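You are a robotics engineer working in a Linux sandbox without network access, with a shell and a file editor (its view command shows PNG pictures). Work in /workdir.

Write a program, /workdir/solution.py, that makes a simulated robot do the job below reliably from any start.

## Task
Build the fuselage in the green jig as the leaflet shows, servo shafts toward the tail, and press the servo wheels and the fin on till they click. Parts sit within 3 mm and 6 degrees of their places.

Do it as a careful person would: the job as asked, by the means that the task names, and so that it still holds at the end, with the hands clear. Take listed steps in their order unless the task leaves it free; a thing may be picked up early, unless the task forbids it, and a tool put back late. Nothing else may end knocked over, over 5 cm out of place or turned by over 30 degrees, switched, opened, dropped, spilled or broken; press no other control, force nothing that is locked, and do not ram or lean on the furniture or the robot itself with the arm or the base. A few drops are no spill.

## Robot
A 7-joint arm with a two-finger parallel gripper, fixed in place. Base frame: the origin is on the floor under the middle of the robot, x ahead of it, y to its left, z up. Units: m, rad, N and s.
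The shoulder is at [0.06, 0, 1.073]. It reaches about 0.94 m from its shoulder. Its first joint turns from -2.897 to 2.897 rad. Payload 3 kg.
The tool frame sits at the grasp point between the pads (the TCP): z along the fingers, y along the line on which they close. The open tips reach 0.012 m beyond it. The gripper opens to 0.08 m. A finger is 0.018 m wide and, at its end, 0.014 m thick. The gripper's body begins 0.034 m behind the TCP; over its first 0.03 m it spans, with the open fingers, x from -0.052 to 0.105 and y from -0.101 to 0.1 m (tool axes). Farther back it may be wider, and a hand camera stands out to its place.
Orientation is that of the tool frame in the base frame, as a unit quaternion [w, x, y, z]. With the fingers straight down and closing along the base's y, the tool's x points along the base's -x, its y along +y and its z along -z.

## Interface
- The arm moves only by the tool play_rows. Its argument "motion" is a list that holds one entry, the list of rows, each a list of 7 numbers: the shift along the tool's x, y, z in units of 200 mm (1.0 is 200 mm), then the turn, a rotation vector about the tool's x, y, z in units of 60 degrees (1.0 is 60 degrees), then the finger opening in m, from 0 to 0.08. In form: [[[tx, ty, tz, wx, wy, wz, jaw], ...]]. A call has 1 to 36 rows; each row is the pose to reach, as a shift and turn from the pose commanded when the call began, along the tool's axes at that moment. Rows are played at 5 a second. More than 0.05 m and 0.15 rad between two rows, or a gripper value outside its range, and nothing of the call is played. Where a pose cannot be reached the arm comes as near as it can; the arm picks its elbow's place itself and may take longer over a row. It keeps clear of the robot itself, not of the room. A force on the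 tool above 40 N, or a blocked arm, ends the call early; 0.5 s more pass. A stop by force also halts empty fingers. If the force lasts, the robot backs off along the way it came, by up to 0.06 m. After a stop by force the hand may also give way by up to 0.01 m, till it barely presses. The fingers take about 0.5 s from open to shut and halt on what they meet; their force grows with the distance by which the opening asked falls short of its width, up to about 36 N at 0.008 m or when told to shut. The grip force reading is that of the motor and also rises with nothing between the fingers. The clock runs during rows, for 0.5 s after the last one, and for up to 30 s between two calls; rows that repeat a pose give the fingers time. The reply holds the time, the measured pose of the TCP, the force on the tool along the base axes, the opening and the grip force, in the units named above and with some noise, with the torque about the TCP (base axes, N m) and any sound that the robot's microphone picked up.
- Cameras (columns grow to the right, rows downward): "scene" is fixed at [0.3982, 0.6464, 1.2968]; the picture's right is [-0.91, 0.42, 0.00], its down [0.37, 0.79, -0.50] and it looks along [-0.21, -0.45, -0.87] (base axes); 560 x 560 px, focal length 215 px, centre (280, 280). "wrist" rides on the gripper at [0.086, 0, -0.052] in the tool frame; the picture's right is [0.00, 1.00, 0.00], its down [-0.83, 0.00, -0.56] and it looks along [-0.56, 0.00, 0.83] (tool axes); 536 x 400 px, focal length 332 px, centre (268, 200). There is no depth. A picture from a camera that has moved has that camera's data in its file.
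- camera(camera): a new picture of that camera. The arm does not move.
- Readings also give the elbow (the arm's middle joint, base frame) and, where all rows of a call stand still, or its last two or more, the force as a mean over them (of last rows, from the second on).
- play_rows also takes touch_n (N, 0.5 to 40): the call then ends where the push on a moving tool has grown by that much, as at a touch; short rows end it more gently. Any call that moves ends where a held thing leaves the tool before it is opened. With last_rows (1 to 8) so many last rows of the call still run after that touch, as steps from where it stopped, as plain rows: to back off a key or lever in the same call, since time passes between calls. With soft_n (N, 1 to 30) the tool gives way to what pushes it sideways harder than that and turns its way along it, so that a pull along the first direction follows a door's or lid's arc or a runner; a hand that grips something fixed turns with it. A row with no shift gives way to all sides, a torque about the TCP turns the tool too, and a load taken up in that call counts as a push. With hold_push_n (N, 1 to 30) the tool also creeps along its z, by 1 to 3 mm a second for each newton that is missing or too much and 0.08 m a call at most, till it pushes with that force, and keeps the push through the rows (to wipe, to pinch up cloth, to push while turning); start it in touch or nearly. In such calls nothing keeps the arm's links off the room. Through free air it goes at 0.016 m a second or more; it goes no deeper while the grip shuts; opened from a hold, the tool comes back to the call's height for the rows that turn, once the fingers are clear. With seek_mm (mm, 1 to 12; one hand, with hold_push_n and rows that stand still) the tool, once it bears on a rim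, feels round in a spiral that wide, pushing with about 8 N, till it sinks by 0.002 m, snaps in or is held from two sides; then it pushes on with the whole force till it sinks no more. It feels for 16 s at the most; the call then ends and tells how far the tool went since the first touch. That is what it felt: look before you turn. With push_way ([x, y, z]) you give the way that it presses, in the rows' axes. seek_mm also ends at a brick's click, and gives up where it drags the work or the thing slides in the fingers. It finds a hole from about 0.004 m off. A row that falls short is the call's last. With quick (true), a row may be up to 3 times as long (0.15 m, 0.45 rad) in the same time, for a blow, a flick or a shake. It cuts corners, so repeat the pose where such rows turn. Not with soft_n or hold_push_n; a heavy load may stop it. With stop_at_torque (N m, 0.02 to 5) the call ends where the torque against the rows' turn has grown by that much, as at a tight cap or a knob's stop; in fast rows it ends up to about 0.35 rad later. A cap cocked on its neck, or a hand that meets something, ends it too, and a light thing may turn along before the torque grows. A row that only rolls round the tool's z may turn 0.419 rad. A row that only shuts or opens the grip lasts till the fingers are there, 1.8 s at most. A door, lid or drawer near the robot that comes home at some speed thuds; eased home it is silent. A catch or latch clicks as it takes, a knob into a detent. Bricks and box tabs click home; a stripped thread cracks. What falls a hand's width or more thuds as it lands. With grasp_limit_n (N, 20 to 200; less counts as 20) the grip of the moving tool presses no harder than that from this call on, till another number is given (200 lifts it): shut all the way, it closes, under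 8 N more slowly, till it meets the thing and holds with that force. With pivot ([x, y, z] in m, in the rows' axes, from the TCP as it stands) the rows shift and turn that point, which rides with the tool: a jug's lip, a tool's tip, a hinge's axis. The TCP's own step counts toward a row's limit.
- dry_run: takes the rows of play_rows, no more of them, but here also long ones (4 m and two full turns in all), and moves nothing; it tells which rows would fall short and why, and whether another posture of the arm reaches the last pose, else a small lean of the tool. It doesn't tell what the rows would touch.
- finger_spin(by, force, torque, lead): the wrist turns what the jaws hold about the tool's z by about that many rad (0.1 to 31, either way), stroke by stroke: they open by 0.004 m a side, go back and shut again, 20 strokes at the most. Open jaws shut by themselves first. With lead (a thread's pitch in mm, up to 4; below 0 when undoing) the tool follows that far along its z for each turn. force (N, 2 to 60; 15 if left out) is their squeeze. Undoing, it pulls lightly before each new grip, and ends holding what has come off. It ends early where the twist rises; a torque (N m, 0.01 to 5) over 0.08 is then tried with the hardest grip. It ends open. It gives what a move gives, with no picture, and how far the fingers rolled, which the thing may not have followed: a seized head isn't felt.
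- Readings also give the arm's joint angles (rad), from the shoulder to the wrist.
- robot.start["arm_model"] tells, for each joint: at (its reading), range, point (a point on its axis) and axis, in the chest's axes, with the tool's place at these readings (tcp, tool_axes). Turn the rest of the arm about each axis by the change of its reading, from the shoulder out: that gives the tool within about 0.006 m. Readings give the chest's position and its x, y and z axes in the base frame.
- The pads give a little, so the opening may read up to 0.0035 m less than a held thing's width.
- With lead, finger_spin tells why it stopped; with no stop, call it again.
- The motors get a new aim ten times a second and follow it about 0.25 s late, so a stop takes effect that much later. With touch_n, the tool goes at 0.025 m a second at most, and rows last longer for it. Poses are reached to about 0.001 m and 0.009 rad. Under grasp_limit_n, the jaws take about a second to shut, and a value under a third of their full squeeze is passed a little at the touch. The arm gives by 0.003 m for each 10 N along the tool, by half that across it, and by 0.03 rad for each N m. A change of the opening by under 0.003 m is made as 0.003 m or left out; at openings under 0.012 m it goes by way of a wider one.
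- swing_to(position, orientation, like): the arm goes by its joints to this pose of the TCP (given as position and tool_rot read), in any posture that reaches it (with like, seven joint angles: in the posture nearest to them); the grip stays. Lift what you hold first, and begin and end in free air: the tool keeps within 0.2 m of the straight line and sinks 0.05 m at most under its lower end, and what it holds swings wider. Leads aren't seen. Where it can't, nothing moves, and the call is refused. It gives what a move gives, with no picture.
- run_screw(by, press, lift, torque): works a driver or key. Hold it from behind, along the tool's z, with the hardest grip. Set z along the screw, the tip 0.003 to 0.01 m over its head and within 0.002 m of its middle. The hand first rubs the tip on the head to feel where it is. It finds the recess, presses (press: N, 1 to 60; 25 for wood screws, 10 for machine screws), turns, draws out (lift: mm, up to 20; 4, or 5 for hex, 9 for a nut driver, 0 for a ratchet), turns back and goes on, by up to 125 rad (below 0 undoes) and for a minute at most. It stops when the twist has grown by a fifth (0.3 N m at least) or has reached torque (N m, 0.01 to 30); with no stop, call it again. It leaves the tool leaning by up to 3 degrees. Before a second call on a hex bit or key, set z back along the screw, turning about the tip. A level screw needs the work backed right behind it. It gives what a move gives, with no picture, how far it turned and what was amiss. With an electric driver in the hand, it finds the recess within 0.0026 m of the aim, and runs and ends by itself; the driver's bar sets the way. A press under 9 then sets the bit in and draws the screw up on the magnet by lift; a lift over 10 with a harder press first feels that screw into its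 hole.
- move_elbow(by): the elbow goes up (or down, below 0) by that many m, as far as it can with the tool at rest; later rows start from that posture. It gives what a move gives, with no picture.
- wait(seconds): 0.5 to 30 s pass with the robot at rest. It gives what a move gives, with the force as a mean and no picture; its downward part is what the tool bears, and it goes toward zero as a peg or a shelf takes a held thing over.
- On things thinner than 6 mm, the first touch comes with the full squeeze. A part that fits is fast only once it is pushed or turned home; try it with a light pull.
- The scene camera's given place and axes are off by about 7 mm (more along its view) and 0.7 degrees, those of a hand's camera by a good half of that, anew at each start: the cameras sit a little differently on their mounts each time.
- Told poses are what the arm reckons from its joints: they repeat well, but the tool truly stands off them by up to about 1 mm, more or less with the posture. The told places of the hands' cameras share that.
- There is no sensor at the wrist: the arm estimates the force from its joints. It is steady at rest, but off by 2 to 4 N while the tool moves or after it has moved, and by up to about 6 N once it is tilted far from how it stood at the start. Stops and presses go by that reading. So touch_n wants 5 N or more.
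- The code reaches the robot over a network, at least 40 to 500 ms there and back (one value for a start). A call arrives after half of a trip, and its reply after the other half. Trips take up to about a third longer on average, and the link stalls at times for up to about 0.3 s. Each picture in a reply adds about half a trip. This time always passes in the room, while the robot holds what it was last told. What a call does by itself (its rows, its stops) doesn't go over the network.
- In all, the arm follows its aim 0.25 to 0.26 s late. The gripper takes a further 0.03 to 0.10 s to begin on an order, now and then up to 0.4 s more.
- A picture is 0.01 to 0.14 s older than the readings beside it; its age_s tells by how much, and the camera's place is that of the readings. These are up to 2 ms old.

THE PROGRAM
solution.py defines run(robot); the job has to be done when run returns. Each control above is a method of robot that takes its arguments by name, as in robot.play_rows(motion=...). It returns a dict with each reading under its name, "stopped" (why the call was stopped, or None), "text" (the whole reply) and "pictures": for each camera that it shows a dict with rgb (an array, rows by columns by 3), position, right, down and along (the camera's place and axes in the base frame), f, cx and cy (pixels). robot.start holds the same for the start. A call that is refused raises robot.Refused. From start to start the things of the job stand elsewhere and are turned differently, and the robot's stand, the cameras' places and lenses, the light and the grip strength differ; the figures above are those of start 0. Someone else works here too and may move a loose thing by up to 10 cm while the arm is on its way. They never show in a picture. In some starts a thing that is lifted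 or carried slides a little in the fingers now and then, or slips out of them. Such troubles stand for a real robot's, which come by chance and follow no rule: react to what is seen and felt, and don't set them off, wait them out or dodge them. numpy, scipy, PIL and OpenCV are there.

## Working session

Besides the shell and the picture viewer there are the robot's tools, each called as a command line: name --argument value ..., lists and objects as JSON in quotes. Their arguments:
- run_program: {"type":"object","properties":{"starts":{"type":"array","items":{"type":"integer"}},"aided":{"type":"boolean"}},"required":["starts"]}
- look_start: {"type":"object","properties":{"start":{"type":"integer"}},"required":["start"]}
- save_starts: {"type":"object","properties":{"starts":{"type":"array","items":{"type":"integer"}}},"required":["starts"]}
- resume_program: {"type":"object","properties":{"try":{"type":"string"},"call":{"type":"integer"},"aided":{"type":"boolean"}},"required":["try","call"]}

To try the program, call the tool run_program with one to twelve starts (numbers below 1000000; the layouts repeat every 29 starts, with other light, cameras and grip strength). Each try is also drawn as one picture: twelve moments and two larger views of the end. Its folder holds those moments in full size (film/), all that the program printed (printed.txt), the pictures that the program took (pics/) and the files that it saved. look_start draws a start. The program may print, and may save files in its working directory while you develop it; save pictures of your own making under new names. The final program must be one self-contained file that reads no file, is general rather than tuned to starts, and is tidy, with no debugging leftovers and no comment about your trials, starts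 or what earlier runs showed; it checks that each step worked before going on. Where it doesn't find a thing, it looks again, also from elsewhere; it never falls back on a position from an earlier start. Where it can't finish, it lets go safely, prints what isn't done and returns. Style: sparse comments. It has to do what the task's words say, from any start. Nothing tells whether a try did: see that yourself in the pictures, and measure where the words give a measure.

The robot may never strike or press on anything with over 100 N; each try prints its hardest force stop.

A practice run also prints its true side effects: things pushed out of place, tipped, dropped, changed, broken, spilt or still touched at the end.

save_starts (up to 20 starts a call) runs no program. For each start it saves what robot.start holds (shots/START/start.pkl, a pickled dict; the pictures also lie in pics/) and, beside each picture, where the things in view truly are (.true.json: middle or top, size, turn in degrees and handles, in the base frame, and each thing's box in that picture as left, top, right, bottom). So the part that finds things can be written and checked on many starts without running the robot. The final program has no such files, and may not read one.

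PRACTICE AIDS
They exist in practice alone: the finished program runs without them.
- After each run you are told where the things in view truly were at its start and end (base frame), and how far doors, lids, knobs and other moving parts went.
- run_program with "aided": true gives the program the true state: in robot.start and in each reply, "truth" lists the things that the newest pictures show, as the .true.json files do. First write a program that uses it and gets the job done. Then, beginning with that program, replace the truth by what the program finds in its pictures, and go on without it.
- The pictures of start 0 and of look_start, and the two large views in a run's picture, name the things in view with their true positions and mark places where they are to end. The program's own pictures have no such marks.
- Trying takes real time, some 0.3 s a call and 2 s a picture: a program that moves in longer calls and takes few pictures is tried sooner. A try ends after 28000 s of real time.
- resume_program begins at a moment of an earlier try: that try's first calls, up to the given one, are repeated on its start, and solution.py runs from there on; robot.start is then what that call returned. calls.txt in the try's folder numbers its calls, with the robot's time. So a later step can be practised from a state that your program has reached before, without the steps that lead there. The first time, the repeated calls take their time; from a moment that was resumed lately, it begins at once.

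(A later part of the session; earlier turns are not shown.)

run_program --starts '[135,136,137,138,139,140,141,142,143,144,145,152]' --aided true

```text
start 135: the program ran to its end; ended at 1832 s after 1145 calls; force stops 0; side effects: none; picture: runs/033_start135/film.png
truly, at the start (base frame, m): forked former middle [0.151, 0.783, 0.781], turned 45.0 degrees; firewall middle [0.23, 0.704, 0.772], turned 45.0 degrees; low former middle [0.309, 0.624, 0.768], turned 45.0 degrees; window former middle [0.388, 0.545, 0.781], turned 45.0 degrees; nose hatch middle [0.628, 0.59, 0.754], turned 119.0 degrees; wing dowel middle [0.292, 0.323, 0.759], turned 45.0 degrees; wing dowel middle [0.32, 0.351, 0.759], turned 45.0 degrees; fuselage side middle [0.002, 0.452, 0.773], turned -44.0 degrees; fuselage side middle [0.024, 0.517, 0.777], turned -49.0 degrees; tail boom middle [0.099, 0.547, 0.772], turned -45.0 degrees; tailplane middle [0.256, 0.272, 0.754], turned 48.0 degrees; micro servo middle [0.33, 0.144, 0.756], turned 90.0 degrees; micro servo middle [0.587, 0.262, 0.76], turned -13.0 degrees; small battery middle [0.421, 0.297, 0.756], turned 40.0 degrees; receiver middle [0.545, 0.436, 0.748], turned -173.0 degrees; servo plate middle [0.27, 0.256, 0.757], turned 123.0 degrees
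truly, at the end (base frame, m): forked former middle [0.215, 0.57, 0.782], turned -45.0 degrees; firewall middle [0.087, 0.697, 0.773], turned 135.0 degrees; low former middle [0.278, 0.506, 0.769], turned 135.0 degrees; window former middle [0.151, 0.634, 0.782], turned -45.0 degrees; nose hatch middle [0.628, 0.59, 0.754], turned 119.0 degrees; wing dowel middle [0.292, 0.323, 0.759], turned 45.0 degrees; wing dowel middle [0.32, 0.351, 0.759], turned 45.0 degrees; fuselage side middle [0.205, 0.624, 0.789], turned -45.0 degrees; fuselage side middle [0.16, 0.579, 0.789], turned -45.0 degrees; tail boom middle [0.321, 0.464, 0.79], turned -45.0 degrees; tailplane middle [0.256, 0.272, 0.754], turned 48.0 degrees; micro servo middle [0.256, 0.549, 0.802], turned -44.0 degrees; micro servo middle [0.233, 0.524, 0.802], turned -45.0 degrees; receiver middle [0.183, 0.603, 0.78], turned -45.0 degrees; servo plate middle [0.245, 0.537, 0.801], turned 135.0 degrees; servo wheel middle [0.26, 0.545, 0.819], turned -152.0 degrees
truly, parts that move: vice jaw slides from 0 (shut) to 80 (open) mm: 0 at the start, 0 to 0 on the way, 0 at the end
Setback: the side slipped out of the fingers
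Setback: the servo wheel slipped out of the fingers
Setback: the servo wheel slipped out of the fingers
Setback: the servo wheel was not found
Setback: the servo wheel was not found
Setback: the servo wheel slipped out of the fingers

start 136: the program ran to its end; ended at 1866 s after 1012 calls; force stops 1, the hardest at 40 N; side effects: none; picture: runs/033_start136/film.png
truly, at the start (base frame, m): forked former middle [0.186, 0.747, 0.781], turned 45.0 degrees; firewall middle [0.265, 0.668, 0.772], turned 45.0 degrees; low former middle [0.344, 0.589, 0.768], turned 45.0 degrees; window former middle [0.423, 0.51, 0.781], turned 45.0 degrees; nose hatch middle [0.596, 0.445, 0.754], turned -155.0 degrees; wing dowel middle [0.327, 0.288, 0.759], turned 45.0 degrees; wing dowel middle [0.355, 0.316, 0.759], turned 45.0 degrees; fuselage side middle [0.074, 0.441, 0.779], turned -40.0 degrees; fuselage side middle [0.097, 0.472, 0.779], turned -45.0 degrees; tail boom middle [0.256, 0.563, 0.773], turned -52.0 degrees; tailplane middle [0.281, 0.242, 0.754], turned 45.0 degrees; micro servo middle [0.562, 0.337, 0.76], turned 133.0 degrees; micro servo middle [0.568, 0.267, 0.76], turned 68.0 degrees; small battery middle [0.502, 0.233, 0.76], turned -39.0 degrees; receiver middle [0.387, 0.086, 0.761], turned 17.0 degrees; servo plate middle [0.317, 0.165, 0.752], turned 15.0 degrees
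truly, at the end (base frame, m): forked former middle [0.25, 0.535, 0.782], turned 135.0 degrees; firewall middle [0.719, 0.397, 0.741], turned 77.0 degrees; low former middle [0.313, 0.471, 0.769], turned -45.0 degrees; window former middle [0.186, 0.599, 0.782], turned 135.0 degrees; nose hatch middle [0.596, 0.445, 0.754], turned -155.0 degrees; fuselage side middle [0.195, 0.544, 0.789], turned -45.0 degrees; fuselage side middle [0.24, 0.589, 0.789], turned -45.0 degrees; tail boom middle [0.356, 0.429, 0.79], turned -45.0 degrees; tailplane middle [0.281, 0.242, 0.754], turned 45.0 degrees; micro servo middle [0.293, 0.514, 0.802], turned -45.0 degrees; micro servo middle [0.269, 0.49, 0.802], turned -45.0 degrees; small battery middle [0.155, 0.631, 0.775], turned -45.0 degrees; receiver middle [0.218, 0.567, 0.78], turned 134.0 degrees; servo plate middle [0.281, 0.502, 0.801], turned 135.0 degrees; servo wheel middle [0.296, 0.51, 0.819], turned 126.0 degrees; servo wheel middle [0.272, 0.486, 0.819], turned -56.0 degrees
truly, parts that move: vice jaw slides from 0 (shut) to 80 (open) mm: 0 at the start, 0 to 0 on the way, 0 at the end
Setback: the receiver slipped out of the fingers
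Setback: the firewall slipped out of the fingers
Setback: the grip on the firewall failed
Setback: the low former slipped out of the fingers
Setback: the side slipped out of the fingers
Setback: the hand is caught

start 137: the program ran to its end; ended at 2145 s after 1245 calls; force stops 0; side effects: none; picture: runs/033_start137/film.png
truly, at the start (base frame, m): forked former middle [0.61, 0.297, 0.781], turned 0.0 degrees; firewall middle [0.61, 0.185, 0.772], turned 0.0 degrees; low former middle [0.61, 0.073, 0.768], turned 0.0 degrees; window former middle [0.61, -0.039, 0.781], turned 0.0 degrees; nose hatch middle [0.819, -0.259, 0.754], turned 149.0 degrees; wing dowel middle [0.385, -0.128, 0.759], turned 0.0 degrees; wing dowel middle [0.424, -0.128, 0.759], turned 0.0 degrees; fuselage side middle [0.277, 0.136, 0.773], turned -87.0 degrees; fuselage side middle [0.383, 0.125, 0.777], turned -89.0 degrees; tail boom middle [0.544, 0.033, 0.77], turned -89.0 degrees; tailplane middle [0.321, -0.141, 0.754], turned -1.0 degrees; micro servo middle [0.426, -0.019, 0.756], turned -98.0 degrees; micro servo middle [0.629, -0.38, 0.76], turned 162.0 degrees; small battery middle [0.618, -0.202, 0.756], turned 83.0 degrees; receiver middle [0.485, -0.238, 0.761], turned -3.0 degrees; servo plate middle [0.509, -0.323, 0.755], turned 9.0 degrees
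truly, at the end (base frame, m): forked former middle [0.505, 0.102, 0.782], turned -90.0 degrees; low former middle [0.505, 0.012, 0.769], turned -90.0 degrees; window former middle [0.636, -0.179, 0.777], turned 120.0 degrees; nose hatch middle [0.819, -0.259, 0.754], turned 149.0 degrees; wing dowel middle [0.385, -0.128, 0.759], turned 0.0 degrees; wing dowel middle [0.424, -0.128, 0.759], turned 0.0 degrees; fuselage side middle [0.537, 0.146, 0.789], turned -90.0 degrees; fuselage side middle [0.474, 0.146, 0.789], turned -90.0 degrees; tail boom middle [0.505, -0.049, 0.79], turned -90.0 degrees; tailplane middle [0.321, -0.141, 0.754], turned -1.0 degrees; micro servo middle [0.522, 0.057, 0.802], turned -90.0 degrees; micro servo middle [0.488, 0.057, 0.802], turned -90.0 degrees; small battery middle [0.505, 0.237, 0.775], turned 90.0 degrees; receiver middle [0.506, 0.147, 0.78], turned 90.0 degrees; servo plate middle [0.505, 0.057, 0.801], turned -90.0 degrees; servo wheel middle [0.488, 0.051, 0.819], turned 39.0 degrees
Setback: the window former slipped out of the fingers
Setback: the window former slipped out of the fingers
Setback: the low former cannot be lined up
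Setback: the low former met something on its way
Setback: the low former met something on its way
Setback: the low former met something on its way
Setback: the side slipped out of the fingers
Setback: the servo wheel slipped out of the fingers
Setback: the servo wheel slipped out of the fingers
Setback: the servo wheel was not found

start 138: the program ran to its end; ended at 1846 s after 985 calls; force stops 1, the hardest at 40 N; side effects: none; picture: runs/033_start138/film.png
truly, at the start (base frame, m): forked former middle [0.292, 0.641, 0.781], turned 45.0 degrees; firewall middle [0.371, 0.562, 0.772], turned 45.0 degrees; low former middle [0.45, 0.483, 0.768], turned 45.0 degrees; window former middle [0.529, 0.404, 0.781], turned 45.0 degrees; nose hatch middle [0.813, 0.314, 0.754], turned 78.0 degrees; wing dowel middle [0.433, 0.182, 0.759], turned 45.0 degrees; wing dowel middle [0.461, 0.21, 0.759], turned 45.0 degrees; fuselage side middle [0.171, 0.334, 0.779], turned -45.0 degrees; fuselage side middle [0.203, 0.366, 0.779], turned -45.0 degrees; tail boom middle [0.385, 0.409, 0.773], turned -63.0 degrees; tailplane middle [0.396, 0.121, 0.754], turned 47.0 degrees; micro servo middle [0.545, 0.015, 0.76], turned -145.0 degrees; micro servo middle [0.494, 0.116, 0.756], turned -107.0 degrees; small battery middle [0.527, -0.047, 0.756], turned -33.0 degrees; receiver middle [0.593, 0.187, 0.76], turned -41.0 degrees; servo plate middle [0.709, 0.12, 0.75], turned 61.0 degrees
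truly, at the end (base frame, m): forked former middle [0.356, 0.429, 0.782], turned -45.0 degrees; firewall middle [0.229, 0.557, 0.773], turned -45.0 degrees; low former middle [0.42, 0.366, 0.769], turned 135.0 degrees; window former middle [0.292, 0.493, 0.782], turned -45.0 degrees; nose hatch middle [0.813, 0.314, 0.754], turned 78.0 degrees; wing dowel middle [0.461, 0.21, 0.759], turned 45.0 degrees; fuselage side middle [0.302, 0.439, 0.789], turned -45.0 degrees; fuselage side middle [0.346, 0.484, 0.789], turned -45.0 degrees; tail boom middle [0.462, 0.324, 0.79], turned -45.0 degrees; micro servo middle [0.375, 0.386, 0.802], turned -45.0 degrees; micro servo middle [0.399, 0.41, 0.802], turned -45.0 degrees; small battery middle [0.26, 0.524, 0.775], turned 135.0 degrees; receiver middle [0.324, 0.461, 0.78], turned -46.0 degrees; servo plate middle [0.387, 0.398, 0.801], turned -45.0 degrees; servo wheel middle [0.403, 0.406, 0.819], turned -54.0 degrees; servo wheel middle [0.379, 0.382, 0.819], turned -49.0 degrees
Setback: the battery slipped out of the fingers
Setback: the receiver slipped out of the fingers
Setback: the forked former slipped out of the fingers
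Setback: the grip on the forked former failed
Setback: the grip on the servo plate failed

start 139: the program ran to its end; ended at 1628 s after 917 calls; force stops 0; side effects: none; picture: runs/033_start139/film.png
truly, at the start (base frame, m): forked former middle [0.61, 0.347, 0.781], turned 0.0 degrees; firewall middle [0.61, 0.235, 0.772], turned 0.0 degrees; low former middle [0.61, 0.123, 0.768], turned 0.0 degrees; window former middle [0.61, 0.011, 0.781], turned 0.0 degrees; nose hatch middle [0.784, -0.192, 0.754], turned 71.0 degrees; wing dowel middle [0.385, -0.078, 0.759], turned 0.0 degrees; wing dowel middle [0.425, -0.078, 0.759], turned 0.0 degrees; fuselage side middle [0.288, 0.177, 0.775], turned -92.0 degrees; fuselage side middle [0.352, 0.215, 0.779], turned -90.0 degrees; tail boom middle [0.407, 0.217, 0.772], turned -90.0 degrees; tailplane middle [0.31, -0.095, 0.754], turned 2.0 degrees; micro servo middle [0.438, 0.002, 0.756], turned 38.0 degrees; micro servo middle [0.412, -0.157, 0.756], turned 10.0 degrees; small battery middle [0.463, -0.311, 0.76], turned 59.0 degrees; receiver middle [0.813, -0.285, 0.761], turned -34.0 degrees; servo plate middle [0.541, -0.225, 0.751], turned 13.0 degrees
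truly, at the end (base frame, m): forked former middle [0.505, 0.152, 0.782], turned -90.0 degrees; low former middle [0.505, 0.062, 0.769], turned 90.0 degrees; window former middle [0.505, 0.242, 0.782], turned 90.0 degrees; nose hatch middle [0.784, -0.192, 0.754], turned 71.0 degrees; wing dowel middle [0.385, -0.078, 0.759], turned 0.0 degrees; wing dowel middle [0.425, -0.078, 0.759], turned 0.0 degrees; fuselage side middle [0.536, 0.198, 0.789], turned -90.0 degrees; fuselage side middle [0.473, 0.197, 0.789], turned -90.0 degrees; tail boom middle [0.505, 0.003, 0.79], turned -90.0 degrees; tailplane middle [0.31, -0.095, 0.754], turned 2.0 degrees; micro servo middle [0.488, 0.107, 0.802], turned -89.0 degrees; micro servo middle [0.521, 0.107, 0.802], turned -89.0 degrees; small battery middle [0.505, 0.287, 0.775], turned 90.0 degrees; receiver middle [0.505, 0.197, 0.78], turned -90.0 degrees; servo plate middle [0.505, 0.107, 0.801], turned 91.0 degrees; servo wheel middle [0.521, 0.102, 0.819], turned -78.0 degrees
Setback: the window former slipped out of the fingers
Setback: the forked former slipped out of the fingers
Setback: the low former slipped out of the fingers
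Setback: the low former slipped out of the fingers
Setback: the side slipped out of the fingers
Setback: the servo wheel slipped out of the fingers

start 140: the program ran to its end; ended at 3242 s after 1740 calls; force stops 0; side effects: none; picture: runs/033_start140/film.png
truly, at the start (base frame, m): forked former middle [0.327, 0.677, 0.781], turned 45.0 degrees; firewall middle [0.406, 0.598, 0.772], turned 45.0 degrees; low former middle [0.486, 0.519, 0.768], turned 45.0 degrees; window former middle [0.565, 0.439, 0.781], turned 45.0 degrees; nose hatch middle [0.736, 0.401, 0.754], turned -146.0 degrees; wing dowel middle [0.468, 0.217, 0.759], turned 45.0 degrees; wing dowel middle [0.497, 0.245, 0.759], turned 45.0 degrees; fuselage side middle [0.206, 0.369, 0.779], turned -45.0 degrees; fuselage side middle [0.248, 0.357, 0.777], turned -46.0 degrees; tail boom middle [0.212, 0.612, 0.766], turned 105.0 degrees; tailplane middle [0.437, 0.157, 0.754], turned 48.0 degrees; micro servo middle [0.74, 0.136, 0.76], turned 110.0 degrees; micro servo middle [0.644, 0.158, 0.76], turned 158.0 degrees; small battery middle [0.556, 0.156, 0.758], turned 92.0 degrees; receiver middle [0.557, 0.006, 0.753], turned -74.0 degrees; servo plate middle [0.838, 0.339, 0.741], turned -85.0 degrees
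truly, at the end (base frame, m): forked former middle [0.391, 0.464, 0.782], turned 135.0 degrees; firewall middle [0.395, 0.305, 0.741], turned 47.0 degrees; low former middle [0.454, 0.401, 0.769], turned 135.0 degrees; window former middle [0.255, 0.443, 0.741], turned -138.0 degrees; nose hatch middle [0.736, 0.401, 0.754], turned -146.0 degrees; fuselage side middle [0.337, 0.474, 0.789], turned -45.0 degrees; fuselage side middle [0.381, 0.518, 0.789], turned -45.0 degrees; tail boom middle [0.497, 0.359, 0.79], turned -45.0 degrees; micro servo middle [0.435, 0.444, 0.802], turned -45.0 degrees; micro servo middle [0.411, 0.421, 0.802], turned -44.0 degrees; small battery middle [0.296, 0.561, 0.775], turned 135.0 degrees; receiver middle [0.359, 0.496, 0.78], turned -44.0 degrees; servo plate middle [0.423, 0.433, 0.801], turned 135.0 degrees; servo wheel middle [0.439, 0.441, 0.819], turned -96.0 degrees; tail fin middle [0.772, 0.246, 0.785], turned -45.0 degrees; fuselage leaflet middle [0.578, 0.655, 0.873], turned -38.0 degrees
Setback: the receiver slipped out of the fingers
Setback: the firewall slipped out of the fingers
Setback: the grip on the firewall failed
Setback: the window former slipped out of the fingers
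Setback: the grip on the window former failed
Setback: the forked former slipped out of the fingers
Setback: the servo wheel slipped out of the fingers
Setback: the servo wheel slipped out of the fingers
Setback: the servo wheel was not found
Setback: the servo wheel cannot be gripped
Setback: the servo wheel was not found

start 141: the program ran to its end; ended at 1697 s after 858 calls; force stops 0; side effects: none; picture: runs/033_start141/film.png
truly, at the start (base frame, m): forked former middle [0.221, 0.783, 0.781], turned 45.0 degrees; firewall middle [0.301, 0.704, 0.772], turned 45.0 degrees; low former middle [0.38, 0.624, 0.768], turned 45.0 degrees; window former middle [0.459, 0.545, 0.781], turned 45.0 degrees; nose hatch middle [0.728, 0.572, 0.754], turned -3.0 degrees; wing dowel middle [0.362, 0.323, 0.759], turned 45.0 degrees; wing dowel middle [0.391, 0.351, 0.759], turned 45.0 degrees; fuselage side middle [0.1, 0.475, 0.779], turned -45.0 degrees; fuselage side middle [0.132, 0.507, 0.779], turned -45.0 degrees; tail boom middle [0.284, 0.529, 0.773], turned -47.0 degrees; tailplane middle [0.295, 0.278, 0.754], turned 44.0 degrees; micro servo middle [0.465, 0.062, 0.756], turned -146.0 degrees; micro servo middle [0.457, 0.115, 0.756], turned 149.0 degrees; small battery middle [0.529, 0.277, 0.76], turned 133.0 degrees; receiver middle [0.642, 0.222, 0.761], turned -122.0 degrees; servo plate middle [0.426, 0.189, 0.752], turned 58.0 degrees
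truly, at the end (base frame, m): forked former middle [0.285, 0.571, 0.782], turned -45.0 degrees; firewall middle [0.158, 0.698, 0.773], turned 135.0 degrees; low former middle [0.348, 0.507, 0.769], turned -45.0 degrees; window former middle [0.221, 0.634, 0.782], turned -45.0 degrees; nose hatch middle [0.728, 0.572, 0.754], turned -3.0 degrees; wing dowel middle [0.362, 0.323, 0.759], turned 45.0 degrees; wing dowel middle [0.391, 0.351, 0.759], turned 45.0 degrees; fuselage side middle [0.231, 0.58, 0.789], turned -45.0 degrees; fuselage side middle [0.275, 0.625, 0.789], turned -45.0 degrees; tail boom middle [0.391, 0.465, 0.79], turned -45.0 degrees; tailplane middle [0.295, 0.278, 0.754], turned 44.0 degrees; micro servo middle [0.329, 0.55, 0.802], turned -45.0 degrees; micro servo middle [0.305, 0.527, 0.802], turned -45.0 degrees; small battery middle [0.19, 0.667, 0.775], turned -45.0 degrees; receiver middle [0.253, 0.603, 0.78], turned -45.0 degrees; servo plate middle [0.317, 0.539, 0.801], turned 135.0 degrees
Setback: the battery slipped out of the fingers
Setback: the receiver slipped out of the fingers
Setback: the servo wheel slipped out of the fingers
Setback: the servo wheel has moved
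Setback: the servo wheel slipped out of the fingers
Setback: the servo wheel has moved

start 142: the program ran to its end; ended at 1758 s after 843 calls; force stops 1, the hardest at 40 N; side effects: none; picture: runs/033_start142/film.png
truly, at the start (base frame, m): forked former middle [0.327, 0.677, 0.781], turned 45.0 degrees; firewall middle [0.406, 0.598, 0.772], turned 45.0 degrees; low former middle [0.486, 0.519, 0.768], turned 45.0 degrees; window former middle [0.565, 0.439, 0.781], turned 45.0 degrees; nose hatch middle [0.68, 0.378, 0.754], turned 39.0 degrees; wing dowel middle [0.468, 0.217, 0.759], turned 45.0 degrees; wing dowel middle [0.497, 0.245, 0.759], turned 45.0 degrees; fuselage side middle [0.206, 0.369, 0.779], turned -45.0 degrees; fuselage side middle [0.238, 0.401, 0.779], turned -45.0 degrees; tail boom middle [0.204, 0.513, 0.771], turned -43.0 degrees; tailplane middle [0.43, 0.149, 0.754], turned 50.0 degrees; micro servo middle [0.763, 0.128, 0.756], turned 15.0 degrees; micro servo middle [0.681, 0.145, 0.76], turned -11.0 degrees; small battery middle [0.558, 0.163, 0.756], turned -153.0 degrees; receiver middle [0.731, 0.293, 0.765], turned 145.0 degrees; servo plate middle [0.822, 0.418, 0.741], turned -73.0 degrees
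truly, at the end (base frame, m): forked former middle [0.391, 0.465, 0.783], turned 135.0 degrees; firewall middle [0.181, 0.666, 0.741], turned 166.0 degrees; low former middle [0.455, 0.401, 0.77], turned 135.0 degrees; window former middle [0.327, 0.528, 0.782], turned -45.0 degrees; nose hatch middle [0.68, 0.378, 0.754], turned 39.0 degrees; wing dowel middle [0.47, 0.222, 0.762], turned 35.0 degrees; wing dowel middle [0.457, 0.261, 0.746], turned -151.0 degrees; fuselage side middle [0.381, 0.518, 0.789], turned -45.0 degrees; fuselage side middle [0.337, 0.474, 0.789], turned -45.0 degrees; tail boom middle [0.497, 0.358, 0.79], turned -45.0 degrees; tailplane middle [0.43, 0.149, 0.754], turned 50.0 degrees; small battery middle [0.296, 0.561, 0.775], turned 135.0 degrees; receiver middle [0.36, 0.497, 0.78], turned 134.0 degrees; servo plate middle [0.822, 0.423, 0.741], turned -73.0 degrees; fuselage leaflet middle [0.67, 0.658, 0.873], turned -46.0 degrees
Setback: the battery slipped out of the fingers
Setback: the battery slipped out of the fingers
Setback: the receiver slipped out of the fingers
Setback: the firewall slipped out of the fingers
Setback: the firewall slipped out of the fingers
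Setback: the fingers met something by the firewall
Setback: the low former slipped out of the fingers
Setback: the side slipped out of the fingers
Setback: the grip on the servo plate failed
Setback: the servo plate cannot be gripped
Setback: the servo plate cannot be gripped
Setback: the servo plate cannot be gripped

start 143: the program ran to its end; ended at 3081 s after 1565 calls; force stops 0; side effects: none; picture: runs/033_start143/film.png
truly, at the start (base frame, m): forked former middle [0.257, 0.677, 0.781], turned 45.0 degrees; firewall middle [0.336, 0.598, 0.772], turned 45.0 degrees; low former middle [0.415, 0.518, 0.768], turned 45.0 degrees; window former middle [0.494, 0.439, 0.781], turned 45.0 degrees; nose hatch middle [0.598, 0.329, 0.754], turned -130.0 degrees; wing dowel middle [0.398, 0.217, 0.759], turned 45.0 degrees; wing dowel middle [0.426, 0.245, 0.759], turned 45.0 degrees; fuselage side middle [0.136, 0.369, 0.779], turned -45.0 degrees; fuselage side middle [0.168, 0.401, 0.779], turned -45.0 degrees; tail boom middle [0.205, 0.441, 0.772], turned -45.0 degrees; tailplane middle [0.363, 0.158, 0.754], turned 51.0 degrees; micro servo middle [0.213, 0.239, 0.756], turned 140.0 degrees; micro servo middle [0.554, -0.01, 0.756], turned -86.0 degrees; small battery middle [0.709, 0.158, 0.759], turned -101.0 degrees; receiver middle [0.606, 0.157, 0.765], turned 9.0 degrees; servo plate middle [0.793, 0.404, 0.741], turned -178.0 degrees
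truly, at the end (base frame, m): forked former middle [0.356, 0.444, 0.76], turned 81.0 degrees; firewall middle [0.193, 0.592, 0.773], turned -45.0 degrees; low former middle [0.384, 0.401, 0.769], turned 135.0 degrees; window former middle [0.257, 0.528, 0.782], turned 135.0 degrees; nose hatch middle [0.596, 0.333, 0.754], turned -134.0 degrees; wing dowel middle [0.398, 0.217, 0.759], turned 45.0 degrees; wing dowel middle [0.426, 0.245, 0.759], turned 45.0 degrees; fuselage side middle [0.024, 0.595, 0.741], turned -107.0 degrees; fuselage side middle [0.267, 0.475, 0.789], turned -45.0 degrees; tail boom middle [0.427, 0.359, 0.79], turned -45.0 degrees; tailplane middle [0.352, 0.171, 0.754], turned 45.0 degrees; micro servo middle [0.213, 0.239, 0.756], turned 140.0 degrees; micro servo middle [0.554, -0.01, 0.756], turned -86.0 degrees; small battery middle [0.225, 0.561, 0.775], turned 135.0 degrees; receiver middle [0.289, 0.497, 0.78], turned 135.0 degrees; servo plate middle [0.793, 0.404, 0.741], turned -178.0 degrees
Setback: the window former slipped out of the fingers
Setback: the forked former slipped out of the fingers
Setback: the forked former was not found
Setback: the forked former was not found
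Setback: the forked former was not found
Setback: the side slipped out of the fingers
Setback: the side does not go in
Setback: the side slipped out of the fingers

start 144: the program ran to its end; ended at 1733 s after 976 calls; force stops 2, the hardest at 40 N; side effects: none; picture: runs/033_start144/film.png
truly, at the start (base frame, m): forked former middle [0.221, 0.712, 0.781], turned 45.0 degrees; firewall middle [0.3, 0.633, 0.772], turned 45.0 degrees; low former middle [0.379, 0.554, 0.768], turned 45.0 degrees; window former middle [0.459, 0.475, 0.781], turned 45.0 degrees; nose hatch middle [0.756, 0.371, 0.754], turned -17.0 degrees; wing dowel middle [0.362, 0.252, 0.759], turned 45.0 degrees; wing dowel middle [0.391, 0.281, 0.759], turned 45.0 degrees; fuselage side middle [0.06, 0.409, 0.775], turned -40.0 degrees; fuselage side middle [0.132, 0.436, 0.779], turned -45.0 degrees; tail boom middle [0.17, 0.477, 0.772], turned -45.0 degrees; tailplane middle [0.317, 0.207, 0.754], turned 45.0 degrees; micro servo middle [0.383, 0.112, 0.756], turned 33.0 degrees; micro servo middle [0.667, 0.229, 0.76], turned -33.0 degrees; small battery middle [0.562, 0.37, 0.756], turned -94.0 degrees; receiver middle [0.761, 0.253, 0.748], turned 57.0 degrees; servo plate middle [0.586, 0.25, 0.753], turned -36.0 degrees
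truly, at the end (base frame, m): forked former middle [0.285, 0.5, 0.782], turned 135.0 degrees; firewall middle [0.157, 0.628, 0.773], turned -45.0 degrees; low former middle [0.349, 0.437, 0.769], turned -45.0 degrees; window former middle [0.221, 0.564, 0.782], turned 135.0 degrees; nose hatch middle [0.756, 0.371, 0.754], turned -17.0 degrees; wing dowel middle [0.362, 0.252, 0.759], turned 45.0 degrees; wing dowel middle [0.391, 0.281, 0.759], turned 45.0 degrees; fuselage side middle [0.231, 0.51, 0.789], turned -45.0 degrees; fuselage side middle [0.275, 0.555, 0.789], turned -45.0 degrees; tail boom middle [0.391, 0.394, 0.79], turned -45.0 degrees; tailplane middle [0.317, 0.207, 0.754], turned 45.0 degrees; micro servo middle [0.305, 0.456, 0.802], turned -44.0 degrees; micro servo middle [0.328, 0.48, 0.802], turned -45.0 degrees; small battery middle [0.19, 0.596, 0.775], turned -45.0 degrees; receiver middle [0.253, 0.531, 0.78], turned -45.0 degrees; servo plate middle [0.317, 0.468, 0.801], turned -45.0 degrees
truly, parts that move: vice jaw slides from 0 (shut) to 80 (open) mm: 0 at the start, 0 to 0 on the way, 0 at the end; vice handle turns from 0 (shut) to 7200 (open) degrees: 0 at the start, 0 to 0 on the way, 0 at the end
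Setback: the low former slipped out of the fingers
Setback: the servo wheel slipped out of the fingers
Setback: the grip on the servo wheel failed
Setback: the servo wheel cannot be gripped
Setback: the servo wheel cannot be gripped
Setback: the servo wheel slipped out of the fingers
Setback: the servo wheel has moved

start 145: the program ran to its end; ended at 1957 s after 1184 calls; force stops 0; side effects: none; picture: runs/033_start145/film.png
truly, at the start (base frame, m): forked former middle [0.221, 0.783, 0.781], turned 45.0 degrees; firewall middle [0.3, 0.704, 0.772], turned 45.0 degrees; low former middle [0.379, 0.625, 0.768], turned 45.0 degrees; window former middle [0.459, 0.545, 0.781], turned 45.0 degrees; nose hatch middle [0.719, 0.49, 0.754], turned 98.0 degrees; wing dowel middle [0.362, 0.323, 0.759], turned 45.0 degrees; wing dowel middle [0.391, 0.351, 0.759], turned 45.0 degrees; fuselage side middle [0.1, 0.475, 0.779], turned -45.0 degrees; fuselage side middle [0.132, 0.507, 0.779], turned -45.0 degrees; tail boom middle [0.15, 0.644, 0.77], turned -52.0 degrees; tailplane middle [0.317, 0.277, 0.754], turned 45.0 degrees; micro servo middle [0.595, 0.43, 0.756], turned -158.0 degrees; micro servo middle [0.467, 0.083, 0.756], turned -54.0 degrees; small battery middle [0.393, 0.163, 0.751], turned 133.0 degrees; receiver middle [0.506, 0.473, 0.761], turned -62.0 degrees; servo plate middle [0.575, 0.316, 0.753], turned 58.0 degrees
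truly, at the end (base frame, m): forked former middle [0.285, 0.571, 0.782], turned 135.0 degrees; firewall middle [0.157, 0.698, 0.773], turned -45.0 degrees; low former middle [0.348, 0.507, 0.769], turned 135.0 degrees; window former middle [0.221, 0.635, 0.782], turned -45.0 degrees; nose hatch middle [0.719, 0.49, 0.754], turned 98.0 degrees; wing dowel middle [0.362, 0.323, 0.759], turned 45.0 degrees; wing dowel middle [0.391, 0.351, 0.759], turned 45.0 degrees; fuselage side middle [0.231, 0.581, 0.789], turned -45.0 degrees; fuselage side middle [0.275, 0.625, 0.789], turned -45.0 degrees; tail boom middle [0.391, 0.465, 0.79], turned -45.0 degrees; tailplane middle [0.317, 0.277, 0.754], turned 45.0 degrees; micro servo middle [0.329, 0.551, 0.802], turned -45.0 degrees; micro servo middle [0.305, 0.527, 0.802], turned -45.0 degrees; small battery middle [0.189, 0.666, 0.775], turned 135.0 degrees; receiver middle [0.253, 0.602, 0.78], turned -45.0 degrees; servo plate middle [0.316, 0.539, 0.801], turned 135.0 degrees
Setback: the window former slipped out of the fingers
Setback: the boom slipped out of the fingers
Setback: the boom slipped out of the fingers
Setback: the boom slipped out of the fingers
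Setback: the servo wheel slipped out of the fingers
Setback: the servo wheel slipped out of the fingers

start 152: the program ran to its end; ended at 1952 s after 995 calls; force stops 1, the hardest at 40 N; side effects: none; picture: runs/033_start152/film.png
truly, at the start (base frame, m): forked former middle [0.292, 0.641, 0.781], turned 45.0 degrees; firewall middle [0.371, 0.562, 0.772], turned 45.0 degrees; low former middle [0.45, 0.483, 0.768], turned 45.0 degrees; window former middle [0.53, 0.404, 0.781], turned 45.0 degrees; nose hatch middle [0.624, 0.341, 0.754], turned -45.0 degrees; wing dowel middle [0.433, 0.181, 0.759], turned 45.0 degrees; wing dowel middle [0.461, 0.21, 0.759], turned 45.0 degrees; fuselage side middle [0.171, 0.334, 0.779], turned -45.0 degrees; fuselage side middle [0.203, 0.366, 0.779], turned -45.0 degrees; tail boom middle [0.225, 0.502, 0.77], turned -60.0 degrees; tailplane middle [0.388, 0.106, 0.754], turned 43.0 degrees; micro servo middle [0.502, 0.137, 0.756], turned -129.0 degrees; micro servo middle [0.469, -0.012, 0.756], turned -103.0 degrees; small battery middle [0.653, 0.06, 0.76], turned -159.0 degrees; receiver middle [0.819, 0.383, 0.761], turned -40.0 degrees; servo plate middle [0.569, 0.221, 0.757], turned 129.0 degrees
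truly, at the end (base frame, m): forked former middle [0.355, 0.429, 0.782], turned -45.0 degrees; firewall middle [0.229, 0.557, 0.773], turned -45.0 degrees; low former middle [0.419, 0.365, 0.769], turned -45.0 degrees; window former middle [0.292, 0.493, 0.782], turned 135.0 degrees; nose hatch middle [0.624, 0.341, 0.754], turned -45.0 degrees; wing dowel middle [0.433, 0.181, 0.759], turned 45.0 degrees; wing dowel middle [0.461, 0.21, 0.759], turned 45.0 degrees; fuselage side middle [0.302, 0.439, 0.789], turned -45.0 degrees; fuselage side middle [0.346, 0.483, 0.789], turned -45.0 degrees; tail boom middle [0.462, 0.323, 0.79], turned -45.0 degrees; tailplane middle [0.388, 0.106, 0.754], turned 43.0 degrees; micro servo middle [0.502, 0.137, 0.756], turned -129.0 degrees; micro servo middle [0.469, -0.012, 0.756], turned -103.0 degrees; servo plate middle [0.574, 0.216, 0.757], turned 126.0 degrees; tail fin middle [0.737, 0.211, 0.785], turned -45.0 degrees; fuselage leaflet middle [0.603, 0.64, 0.873], turned -43.0 degrees
Setback: the window former slipped out of the fingers
Setback: the low former slipped out of the fingers
Setback: the side slipped out of the fingers
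Setback: the servo plate slipped out of the fingers
Setback: the servo plate slipped out of the fingers
Setback: the servo plate slipped out of the fingers
Setback: the servo plate slipped out of the fingers
Setback: the servo plate slipped out of the fingers
Setback: the servo plate slipped out of the fingers
```

```bash
cd /workdir; rm -f DROP STOP; for s in 135 136 137 138 139 140 141 142 143 144 145 152; do echo "== $s"; grep -E "DROP|FAILED|RESULT|GIVE" runs/033_start$s/log.txt | cut -c1-110; done; cat lg.sh
```

```text
== 135
384 DROP side (135.4 -31.4 101.1|-0.1 -0.1 -0.2) from 100.82
761 DROP servo wheel (312.7 -40.9 62.2|56.9 -0.1 22.3) from 60.67
1144 FAILED servo wheel
1145 RESULT ['servo wheel', 'dowel', 'dowel', 'hatch', 'tailplane', 'fin']
== 136
129 DROP receiver (181.5 -11.4 63.4|-6.2 -0.0 0.1) from 42.41
196 DROP firewall (41.5 45.3 72.4|-34.7 -0.2 -0.1) from 72.40
448 FAILED firewall
550 DROP low former (264.9 8.8 41.0|9.3 0.1 -0.1) from 40.96
1012 RESULT ['firewall', 'dowel', 'dowel', 'hatch', 'tailplane', 'fin']
== 137
210 DROP window former (165.3 24.8 74.4|-124.4 0.0 0.0) from 74.39
479 FAILED window former
542 DROP low former (253.3 35.4 41.1|0.1 0.0 -0.0) from 41.09
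642 DROP side (139.3 -62.4 86.2|0.1 -0.0 -0.1) from 86.07
953 DROP servo wheel (316.5 -27.6 64.8|0.2 -0.0 0.2) from 64.78
1022 DROP servo wheel (565.2 -147.7 40.7|170.7 26.5 59.1) from 33.86
1245 RESULT ['window former', 'dowel', 'dowel', 'hatch', 'tailplane', 'fin']
== 138
92 DROP battery (503.5 -116.5 70.3|-164.6 1.0 -0.4) from 53.65
204 DROP receiver (433.9 -1.9 85.4|-176.4 62.2 0.0) from 64.09
387 DROP forked former (99.2 68.1 37.5|62.3 0.0 0.2) from 37.44
985 RESULT ['dowel', 'dowel', 'hatch', 'tailplane', 'fin']
== 139
181 DROP window former (165.0 23.8 66.2|-124.8 0.2 -0.2) from 66.16
243 DROP forked former (181.4 29.2 70.7|-45.9 -0.2 0.1) from 70.69
356 DROP low former (217.7 92.7 36.3|81.0 0.5 -0.0) from 36.29
522 DROP side (146.5 -115.0 75.5|-0.8 0.4 -0.1) from 74.52
870 DROP servo wheel (322.8 -34.9 63.4|-0.1 -0.0 -0.1) from 63.35
917 RESULT ['dowel', 'dowel', 'hatch', 'tailplane', 'fin']
== 140
132 DROP receiver (322.5 -105.1 46.2|-20.8 -89.7 -82.7) from 33.16
253 DROP firewall (49.4 54.3 60.9|31.0 -0.4 -0.1) from 60.81
514 FAILED firewall
540 DROP window former (132.2 18.0 82.4|-69.4 0.2 -0.1) from 82.32
820 FAILED window former
845 DROP forked former (172.9 27.0 82.1|-23.3 0.1 0.2) from 82.03
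1314 DROP servo wheel (440.3 -66.8 44.5|0.3 -0.1 0.2) from 44.49
1386 DROP servo wheel (314.2 -40.4 69.9|0.3 -0.0 0.3) from 69.91
1739 FAILED servo wheel
1740 RESULT ['firewall', 'window former', 'servo wheel', 'dowel', 'dowel', 'hatch', 'tailplane', 'fin']
== 141
91 DROP battery (298.6 -67.2 53.6|0.1 -0.4 0.0) from 37.34
747 DROP servo wheel (322.2 -40.7 63.9|-0.0 -0.3 0.1) from 63.91
857 FAILED servo wheel
858 RESULT ['servo wheel', 'dowel', 'dowel', 'hatch', 'tailplane', 'fin']
== 142
62 DROP battery (479.3 -91.4 62.3|64.9 -0.3 0.1) from 46.14
164 DROP receiver (225.4 18.7 61.6|0.1 0.0 -0.0) from 40.57
232 DROP firewall (29.7 42.4 72.7|-0.1 -0.1 0.0) from 72.65
487 FAILED firewall
588 DROP low former (230.7 68.1 37.9|-14.3 -0.1 0.1) from 37.87
689 DROP side (117.9 -144.2 55.2|0.2 -0.0 0.0) from 55.07
842 FAILED servo plate
843 RESULT ['firewall', 'servo plate', 'servo', 'servo', 'servo wheel', 'servo wheel', 'dowel', 'dowel', 'hatc
== 143
212 DROP window former (310.1 98.6 36.1|96.9 -0.0 -0.3) from 36.05
283 DROP forked former (181.2 3.4 43.4|-4.5 -0.1 0.1) from 43.34
832 FAILED forked former
931 DROP side (135.8 30.8 102.8|-0.3 -1.6 -0.3) from 98.64
1259 FAILED side
1486 DROP side (135.3 -32.6 100.5|-0.4 -0.8 0.5) from 98.32
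1565 RESULT ['forked former', 'side', 'servo plate', 'servo', 'servo', 'servo wheel', 'servo wheel', 'dowel', 
== 144
318 DROP low former (209.3 103.9 36.0|-90.2 -1.3 0.1) from 35.97
662 DROP servo wheel (278.3 -7.7 82.4|7.0 0.1 -0.2) from 82.43
712 FAILED servo wheel
732 DROP servo wheel (321.0 -52.6 61.8|-0.2 0.1 0.0) from 61.84
976 RESULT ['servo wheel', 'dowel', 'dowel', 'hatch', 'tailplane', 'fin']
== 145
263 DROP window former (290.8 95.1 60.3|-89.8 0.3 -0.1) from 60.30
871 DROP servo wheel (433.6 -53.2 52.5|-30.0 -0.0 -0.1) from 52.47
1066 DROP servo wheel (384.6 -75.4 48.0|-1.2 -0.7 -51.3) from 43.27
1184 RESULT ['dowel', 'dowel', 'hatch', 'tailplane', 'fin']
== 152
240 DROP window former (275.5 81.9 55.2|-159.7 0.2 -0.6) from 55.03
340 DROP low former (267.6 3.0 40.9|-0.0 0.1 -0.0) from 40.91
486 DROP side (128.1 -40.1 101.5|0.2 0.2 0.1) from 101.00
994 FAILED servo plate
995 RESULT ['servo plate', 'servo', 'servo', 'servo wheel', 'servo wheel', 'dowel', 'dowel', 'hatch', 'tailpla
#!/bin/bash
# lg.sh run [from] [to]
awk -v a=${2:-38} -v b=${3:-99999} '$1>=a && $1<=b' /workdir/runs/$1/log.txt | grep -v drift | sed -e 's/play_rows stopped in row [0-9]*: the force on the tool changed by as much as was asked.*got/TOUCH/' -e 's/ \[\]$//' -e 's/-0\.0\b/0/g; s/\b0\.0\b/0/g; s/\b0\./\./g' | cut -c1-${W:-170}
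```

```bash
cd /workdir && grep -n "=====" runs/033_start142/log.txt | tail -6 | cut -c1-80; W=190 ./lg.sh 033_start142 805 843; echo; grep "=====" runs/033_start152/log.txt | tail -9 | cut -c1-80
```

```text
380:734 ===== 8 boom clock 1499.70 cpu 219.73 real 1535.51
409:798 ===== 9 servo plate clock 1617.30 cpu 223.40 real 1637.47
421:819 ===== 9 servo plate clock 1659.20 cpu 232.27 real 1675.64
426:828 ===== 9 servo plate clock 1695.40 cpu 254.66 real 1720.77
431:836 ===== 9 servo plate clock 1728.10 cpu 277.85 real 1778.13
437:843 ===== 14 dowel clock 1758.30 cpu 299.71 real 1830.09
806 find servo plate (517.9 271.3 1.8|-27.7 0 0) .74 .83 1.08 2
806 aside servo plate (-80.0 -170.0 1.5|0 0 0) (0 18.2 14.0|90.0 30.0 180.0) 52 66.00 66.00 True None 6.26 10.79
811 pre-grasp .83 .79 [.2 .1 .1|-.1 0 0]
813 !! play_rows TOUCH 
813 down True True 16.02 [-.5, -.8, 1.8] [.5 .2 -.2|.1 0 .2]
815 !! play_rows the force on the tool passed its limit at 40 N (the readings are from  
816 gripped .00 52 [1.6, -.7, 1.3] [2.2 -.1 2.2|0 .1 .1]
817 TROUBLE the grip on the servo plate failed 
819 ===== 9 servo plate clock 1659.20 cpu 232.27 real 1675.64
827 find servo plate (514.3 275.3 1.9|-28.4 0 .1) .75 .83 1.09 2
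827 TROUBLE the servo plate cannot be gripped 
828 ===== 9 servo plate clock 1695.40 cpu 254.66 real 1720.77
835 find servo plate (514.2 275.3 1.8|-28.4 0 .1) .74 .81 1.07 2
835 TROUBLE the servo plate cannot be gripped 
836 ===== 9 servo plate clock 1728.10 cpu 277.85 real 1778.13
842 find servo plate (514.6 275.3 1.6|-28.4 0 .2) .70 .84 1.03 2
842 TROUBLE the servo plate cannot be gripped 
842 FAILED servo plate
843 ===== 14 dowel clock 1758.30 cpu 299.71 real 1830.09
843 RESULT ['firewall', 'servo plate', 'servo', 'servo', 'servo wheel', 'servo wheel', 'dowel', 'dowel', 'hatch', 'tailplane', 'fin']

614 ===== 7 side clock 1206.70 cpu 132.76 real 1201.57
650 ===== 8 boom clock 1265.40 cpu 135.60 real 1281.90
678 ===== 8 boom clock 1365.20 cpu 156.79 real 1415.60
707 ===== 8 boom clock 1463.30 cpu 174.91 real 1542.37
774 ===== 9 servo plate clock 1585.10 cpu 183.25 real 1660.58
823 ===== 9 servo plate clock 1668.30 cpu 190.66 real 1728.68
883 ===== 9 servo plate clock 1762.70 cpu 193.82 real 1794.16
934 ===== 9 servo plate clock 1851.00 cpu 201.10 real 1863.09
995 ===== 14 dowel clock 1951.70 cpu 209.11 real 1953.35
```

```bash
cd /workdir && W=190 ./lg.sh 033_start152 650 885; cat show.py | head -30; cat tmp/lastw.py
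```

```text
650 ===== 8 boom clock 1265.40 cpu 135.60 real 1281.90
657 find servo plate (478.4 3.5 17.0|-5.8 -.5 .2) .55 .89 .76 2
657 aside servo plate (-80.0 -110.0 1.5|90.0 0 0) (0 20.0 12.1|-90.0 0 180.0) 52 66.00 66.00 False [50.0, 0, 0] 5.85 9.64
662 pre-grasp .65 .89 [0 -.1 0|-.1 -.2 -.1]
664 !! play_rows TOUCH 
664 down True True 28.77 [-1.5, 1.0, 1.6] [.2 -.6 -.3|.2 0 0]
667 gripped 51.00 52 [-2.3, -.1, 1.0] [-.3 -.4 .5|.1 -.1 0]
668 !! play_rows TOUCH 
669 loose .85 [-22.9, 19.0, 2.7] 51.00 [-.2 -.8 .7|-.7 .3 -.1]
670 loose 1.27 [-24.6, 19.0, 1.3] 51.00 [-.3 -1.2 .9|-.1 .3 0]
671 loose 1.98 [-25.2, 18.7, 2.4] 51.00 [-.3 -1.9 .9|.1 .1 0]
672 loose 2.55 [-24.3, 19.3, -.4] 51.00 [-.4 -2.5 .9|.2 .1 .1]
673 loose 3.04 [-21.2, 20.5, -2.9] 51.00 [-.1 -3.0 .6|-.4 -.4 -.1]
674 loose 3.61 [-22.0, 18.6, -2.2] 51.00 [-.2 -3.6 .4|-.1 .1 0]
675 !! play_rows the force on the tool passed its limit at 40 N (the readings are from  
676 TROUBLE the servo plate slipped out of the fingers 
678 ===== 8 boom clock 1365.20 cpu 156.79 real 1415.60
687 find servo plate (481.6 3.6 17.3|-6.9 0 -.1) .52 .89 .75 2
687 aside servo plate (-80.0 -125.0 1.5|-90.0 0 0) (0 -20.0 11.1|90.0 0 180.0) 52 66.00 66.00 False [24.0, 0, 0] 3.32 7.12
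692 pre-grasp .61 .88 [.1 -.1 -.3|.3 -.7 0]
694 !! play_rows TOUCH 
694 down True True 28.44 [.8, .1, .4] [.2 .8 .2|.1 -.1 0]
697 gripped 51.00 52 [-.1, -.3, 0] [.1 -.3 1.0|0 -.1 .1]
698 !! play_rows TOUCH 
699 loose 1.20 [-26.2, 17.9, 2.0] 51.30 [-.6 -1.1 1.0|-.9 .5 -.4]
700 loose 1.77 [-24.3, 17.7, -.4] 51.00 [-.6 -1.7 .7|-.1 0 .4]
701 loose 2.48 [-22.2, 20.3, -3.1] 51.00 [-.6 -2.4 .7|0 -.1 .4]
702 loose 3.04 [-22.7, 20.1, -3.2] 51.30 [-.7 -3.0 .7|.1 -.3 .1]
703 loose 3.61 [-18.0, 22.2, -6.6] 51.30 [-.9 -3.5 .6|.3 0 -.3]
704 !! play_rows the held thing left the tool 
705 TROUBLE the servo plate slipped out of the fingers 
707 ===== 8 boom clock 1463.30 cpu 174.91 real 1542.37
715 find boom (474.0 186.8 6.9|179.5 .9 -3.3) .54 .81 .86 2
726 squared 252 0 66.00 [-.8, 1.5, .3]
739 squared 39 0 66.00 [-3.0, 1.3, -.2]
741 plan boom (330.0 0 43.0|0 0 0) (-25.0 0 8.0|0 0 180.0) 10 24.00 24.00 False None .88 1.06
749 pre-grasp .55 .75 [-.7 .3 -.8|1.5 .6 .1]
751 down False False 15.55 [-.9, .9, -.8] [.3 -.7 -.1|.3 0 -.3]
753 gripped 9.30 10 [-.9, .3, -.3] [.2 -.8 .2|-.2 .3 -.2]
759   firm .39 .72 slid .44 .70 3.17
759 in hand False [.1 -.2 .1|0 0 -.3]
759 base low former .35 [.1 .2 -.7|0 .1 0]
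762   firm .43 .71 slid .43 .70 .25
762 in hand False [.1 -.3 .2|.1 .1 -.2]
762 base low former .40 [.4 .3 -.8|-.1 .1 .1]
763 lined up [-.2 -.1 .2|.2 0 -.1]
764 !! play_rows TOUCH 
764 pushed .85 [-.2, 2.2, 1.7] [.1 -.2 -.9|.1 -.2 -.1]
764 centre [-.5, -.6, 0]
773 check boom .46 .64 [.5 .4 -.2|.9 -.3 -.2]
774 ===== 9 servo plate clock 1585.10 cpu 183.25 real 1660.58
781 find servo plate (485.0 3.3 17.0|171.2 .9 -.3) .52 .91 .77 2
792 squared 252 0 66.00 [-.9, -1.2, .9]
805 squared 39 0 66.00 [-1.9, -.3, 1.3]
807 plan servo plate (225.0 0 60.5|0 0 0) (-5.6 0 14.0|0 15.0 180.0) 73 80.00 80.00 False [44.0, 0, 0] 6.99 7.29
813 pre-grasp .47 .87 [.6 -.1 .4|0 -.6 0]
815 !! play_rows TOUCH 
815 down True True 30.72 [-3.4, -1.5, 1.3] [-.3 1.2 -.1|-.1 -.1 .1]
818 gripped 71.70 73 [-6.1, -.5, .1] [.4 -.3 -.1|0 0 .1]
819 !! play_rows TOUCH 
820 !! play_rows the held thing left the tool 
821 TROUBLE the servo plate slipped out of the fingers 
823 ===== 9 servo plate clock 1668.30 cpu 190.66 real 1728.68
834 find servo plate (485.0 3.3 17.5|171.2 -.2 0) .54 .86 .78 2
841 find servo plate (485.2 3.3 17.2|171.3 -.3 -.5) .52 .88 .77 2
853 squared 252 0 65.40 [-2.8, .8, 1.3]
866 squared 39 0 65.40 [-1.9, -.6, -.3]
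868 plan servo plate (225.0 0 60.5|0 0 0) (-6.8 0 13.5|0 10.0 180.0) 73 80.00 80.00 False [40.0, 0, 0] 6.52 6.72
874 pre-grasp .47 .88 [.4 .1 .2|-.3 -1.5 0]
876 !! play_rows TOUCH 
876 down True True 30.97 [-.7, .5, 2.4] [-.1 .9 .5|0 .1 -.1]
879 gripped 71.70 73 [-1.2, 1.6, .3] [.2 -.4 .8|0 .1 -.1]
880 !! play_rows the held thing left the tool 
881 TROUBLE the servo plate slipped out of the fingers 
883 ===== 9 servo plate clock 1762.70 cpu 193.82 real 1794.16
"""show.py run 'python filter on n (c=call, l=label, p=part index)' [cols] [scale] [crop] [all]"""
exec(open('/workdir/dev.py').read())
a=sys.argv; ims=[];lab=[]
cols=int(a[3]) if len(a)>3 else 4; s=float(a[4]) if len(a)>4 else 1.5; cr=int(a[5]) if len(a)>5 else 400; mode=a[6] if len(a)>6 else ''
for run in a[1].split(','):
  for n in notes(run):
    if not eval(a[2],dict(c=n['call'],l=n['label'],p=n['part'])): continue
    i=n['part']; b=[(KIT()[i].shape,n['poses'][i])] if n['poses'][i] is not None else []
    for v in note_views(n):
        if mode=='all': im=draw(v,note_bodies(n),s,None)
        elif mode=='raw': im=draw(v,b,s,cr or None,note_bodies(n,i),None)
        else: im=draw(v,b,s,cr or None,note_bodies(n,i))
        ims.append(im); lab.append('%s %d %s'%(run.split('start')[-1],n['call'],n['label']))
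mont(ims,cols,'/workdir/tmp/a.png',lab); print(len(ims))
import sys,subprocess
exec(open('/workdir/dev.py').read())
ims=[];lab=[]
for spec in sys.argv[2:]:
    s,p,c=spec.split(':'); run='%s_start%s'%(sys.argv[1],s)
    ns=[n for n in notes(run) if n['part']==int(p) and n['call']<=int(c) and n['label']=='inspect']
    n=ns[-1]; i=n['part']; b=[(KIT()[i].shape,n['poses'][i])]
    for v in note_views(n)[:2]:
        ims.append(draw(v,b,1.0,260,note_bodies(n,i))); lab.append('%s %d'%(s,n['call']))
mont(ims,6,'/workdir/tmp/a.png',lab)
```

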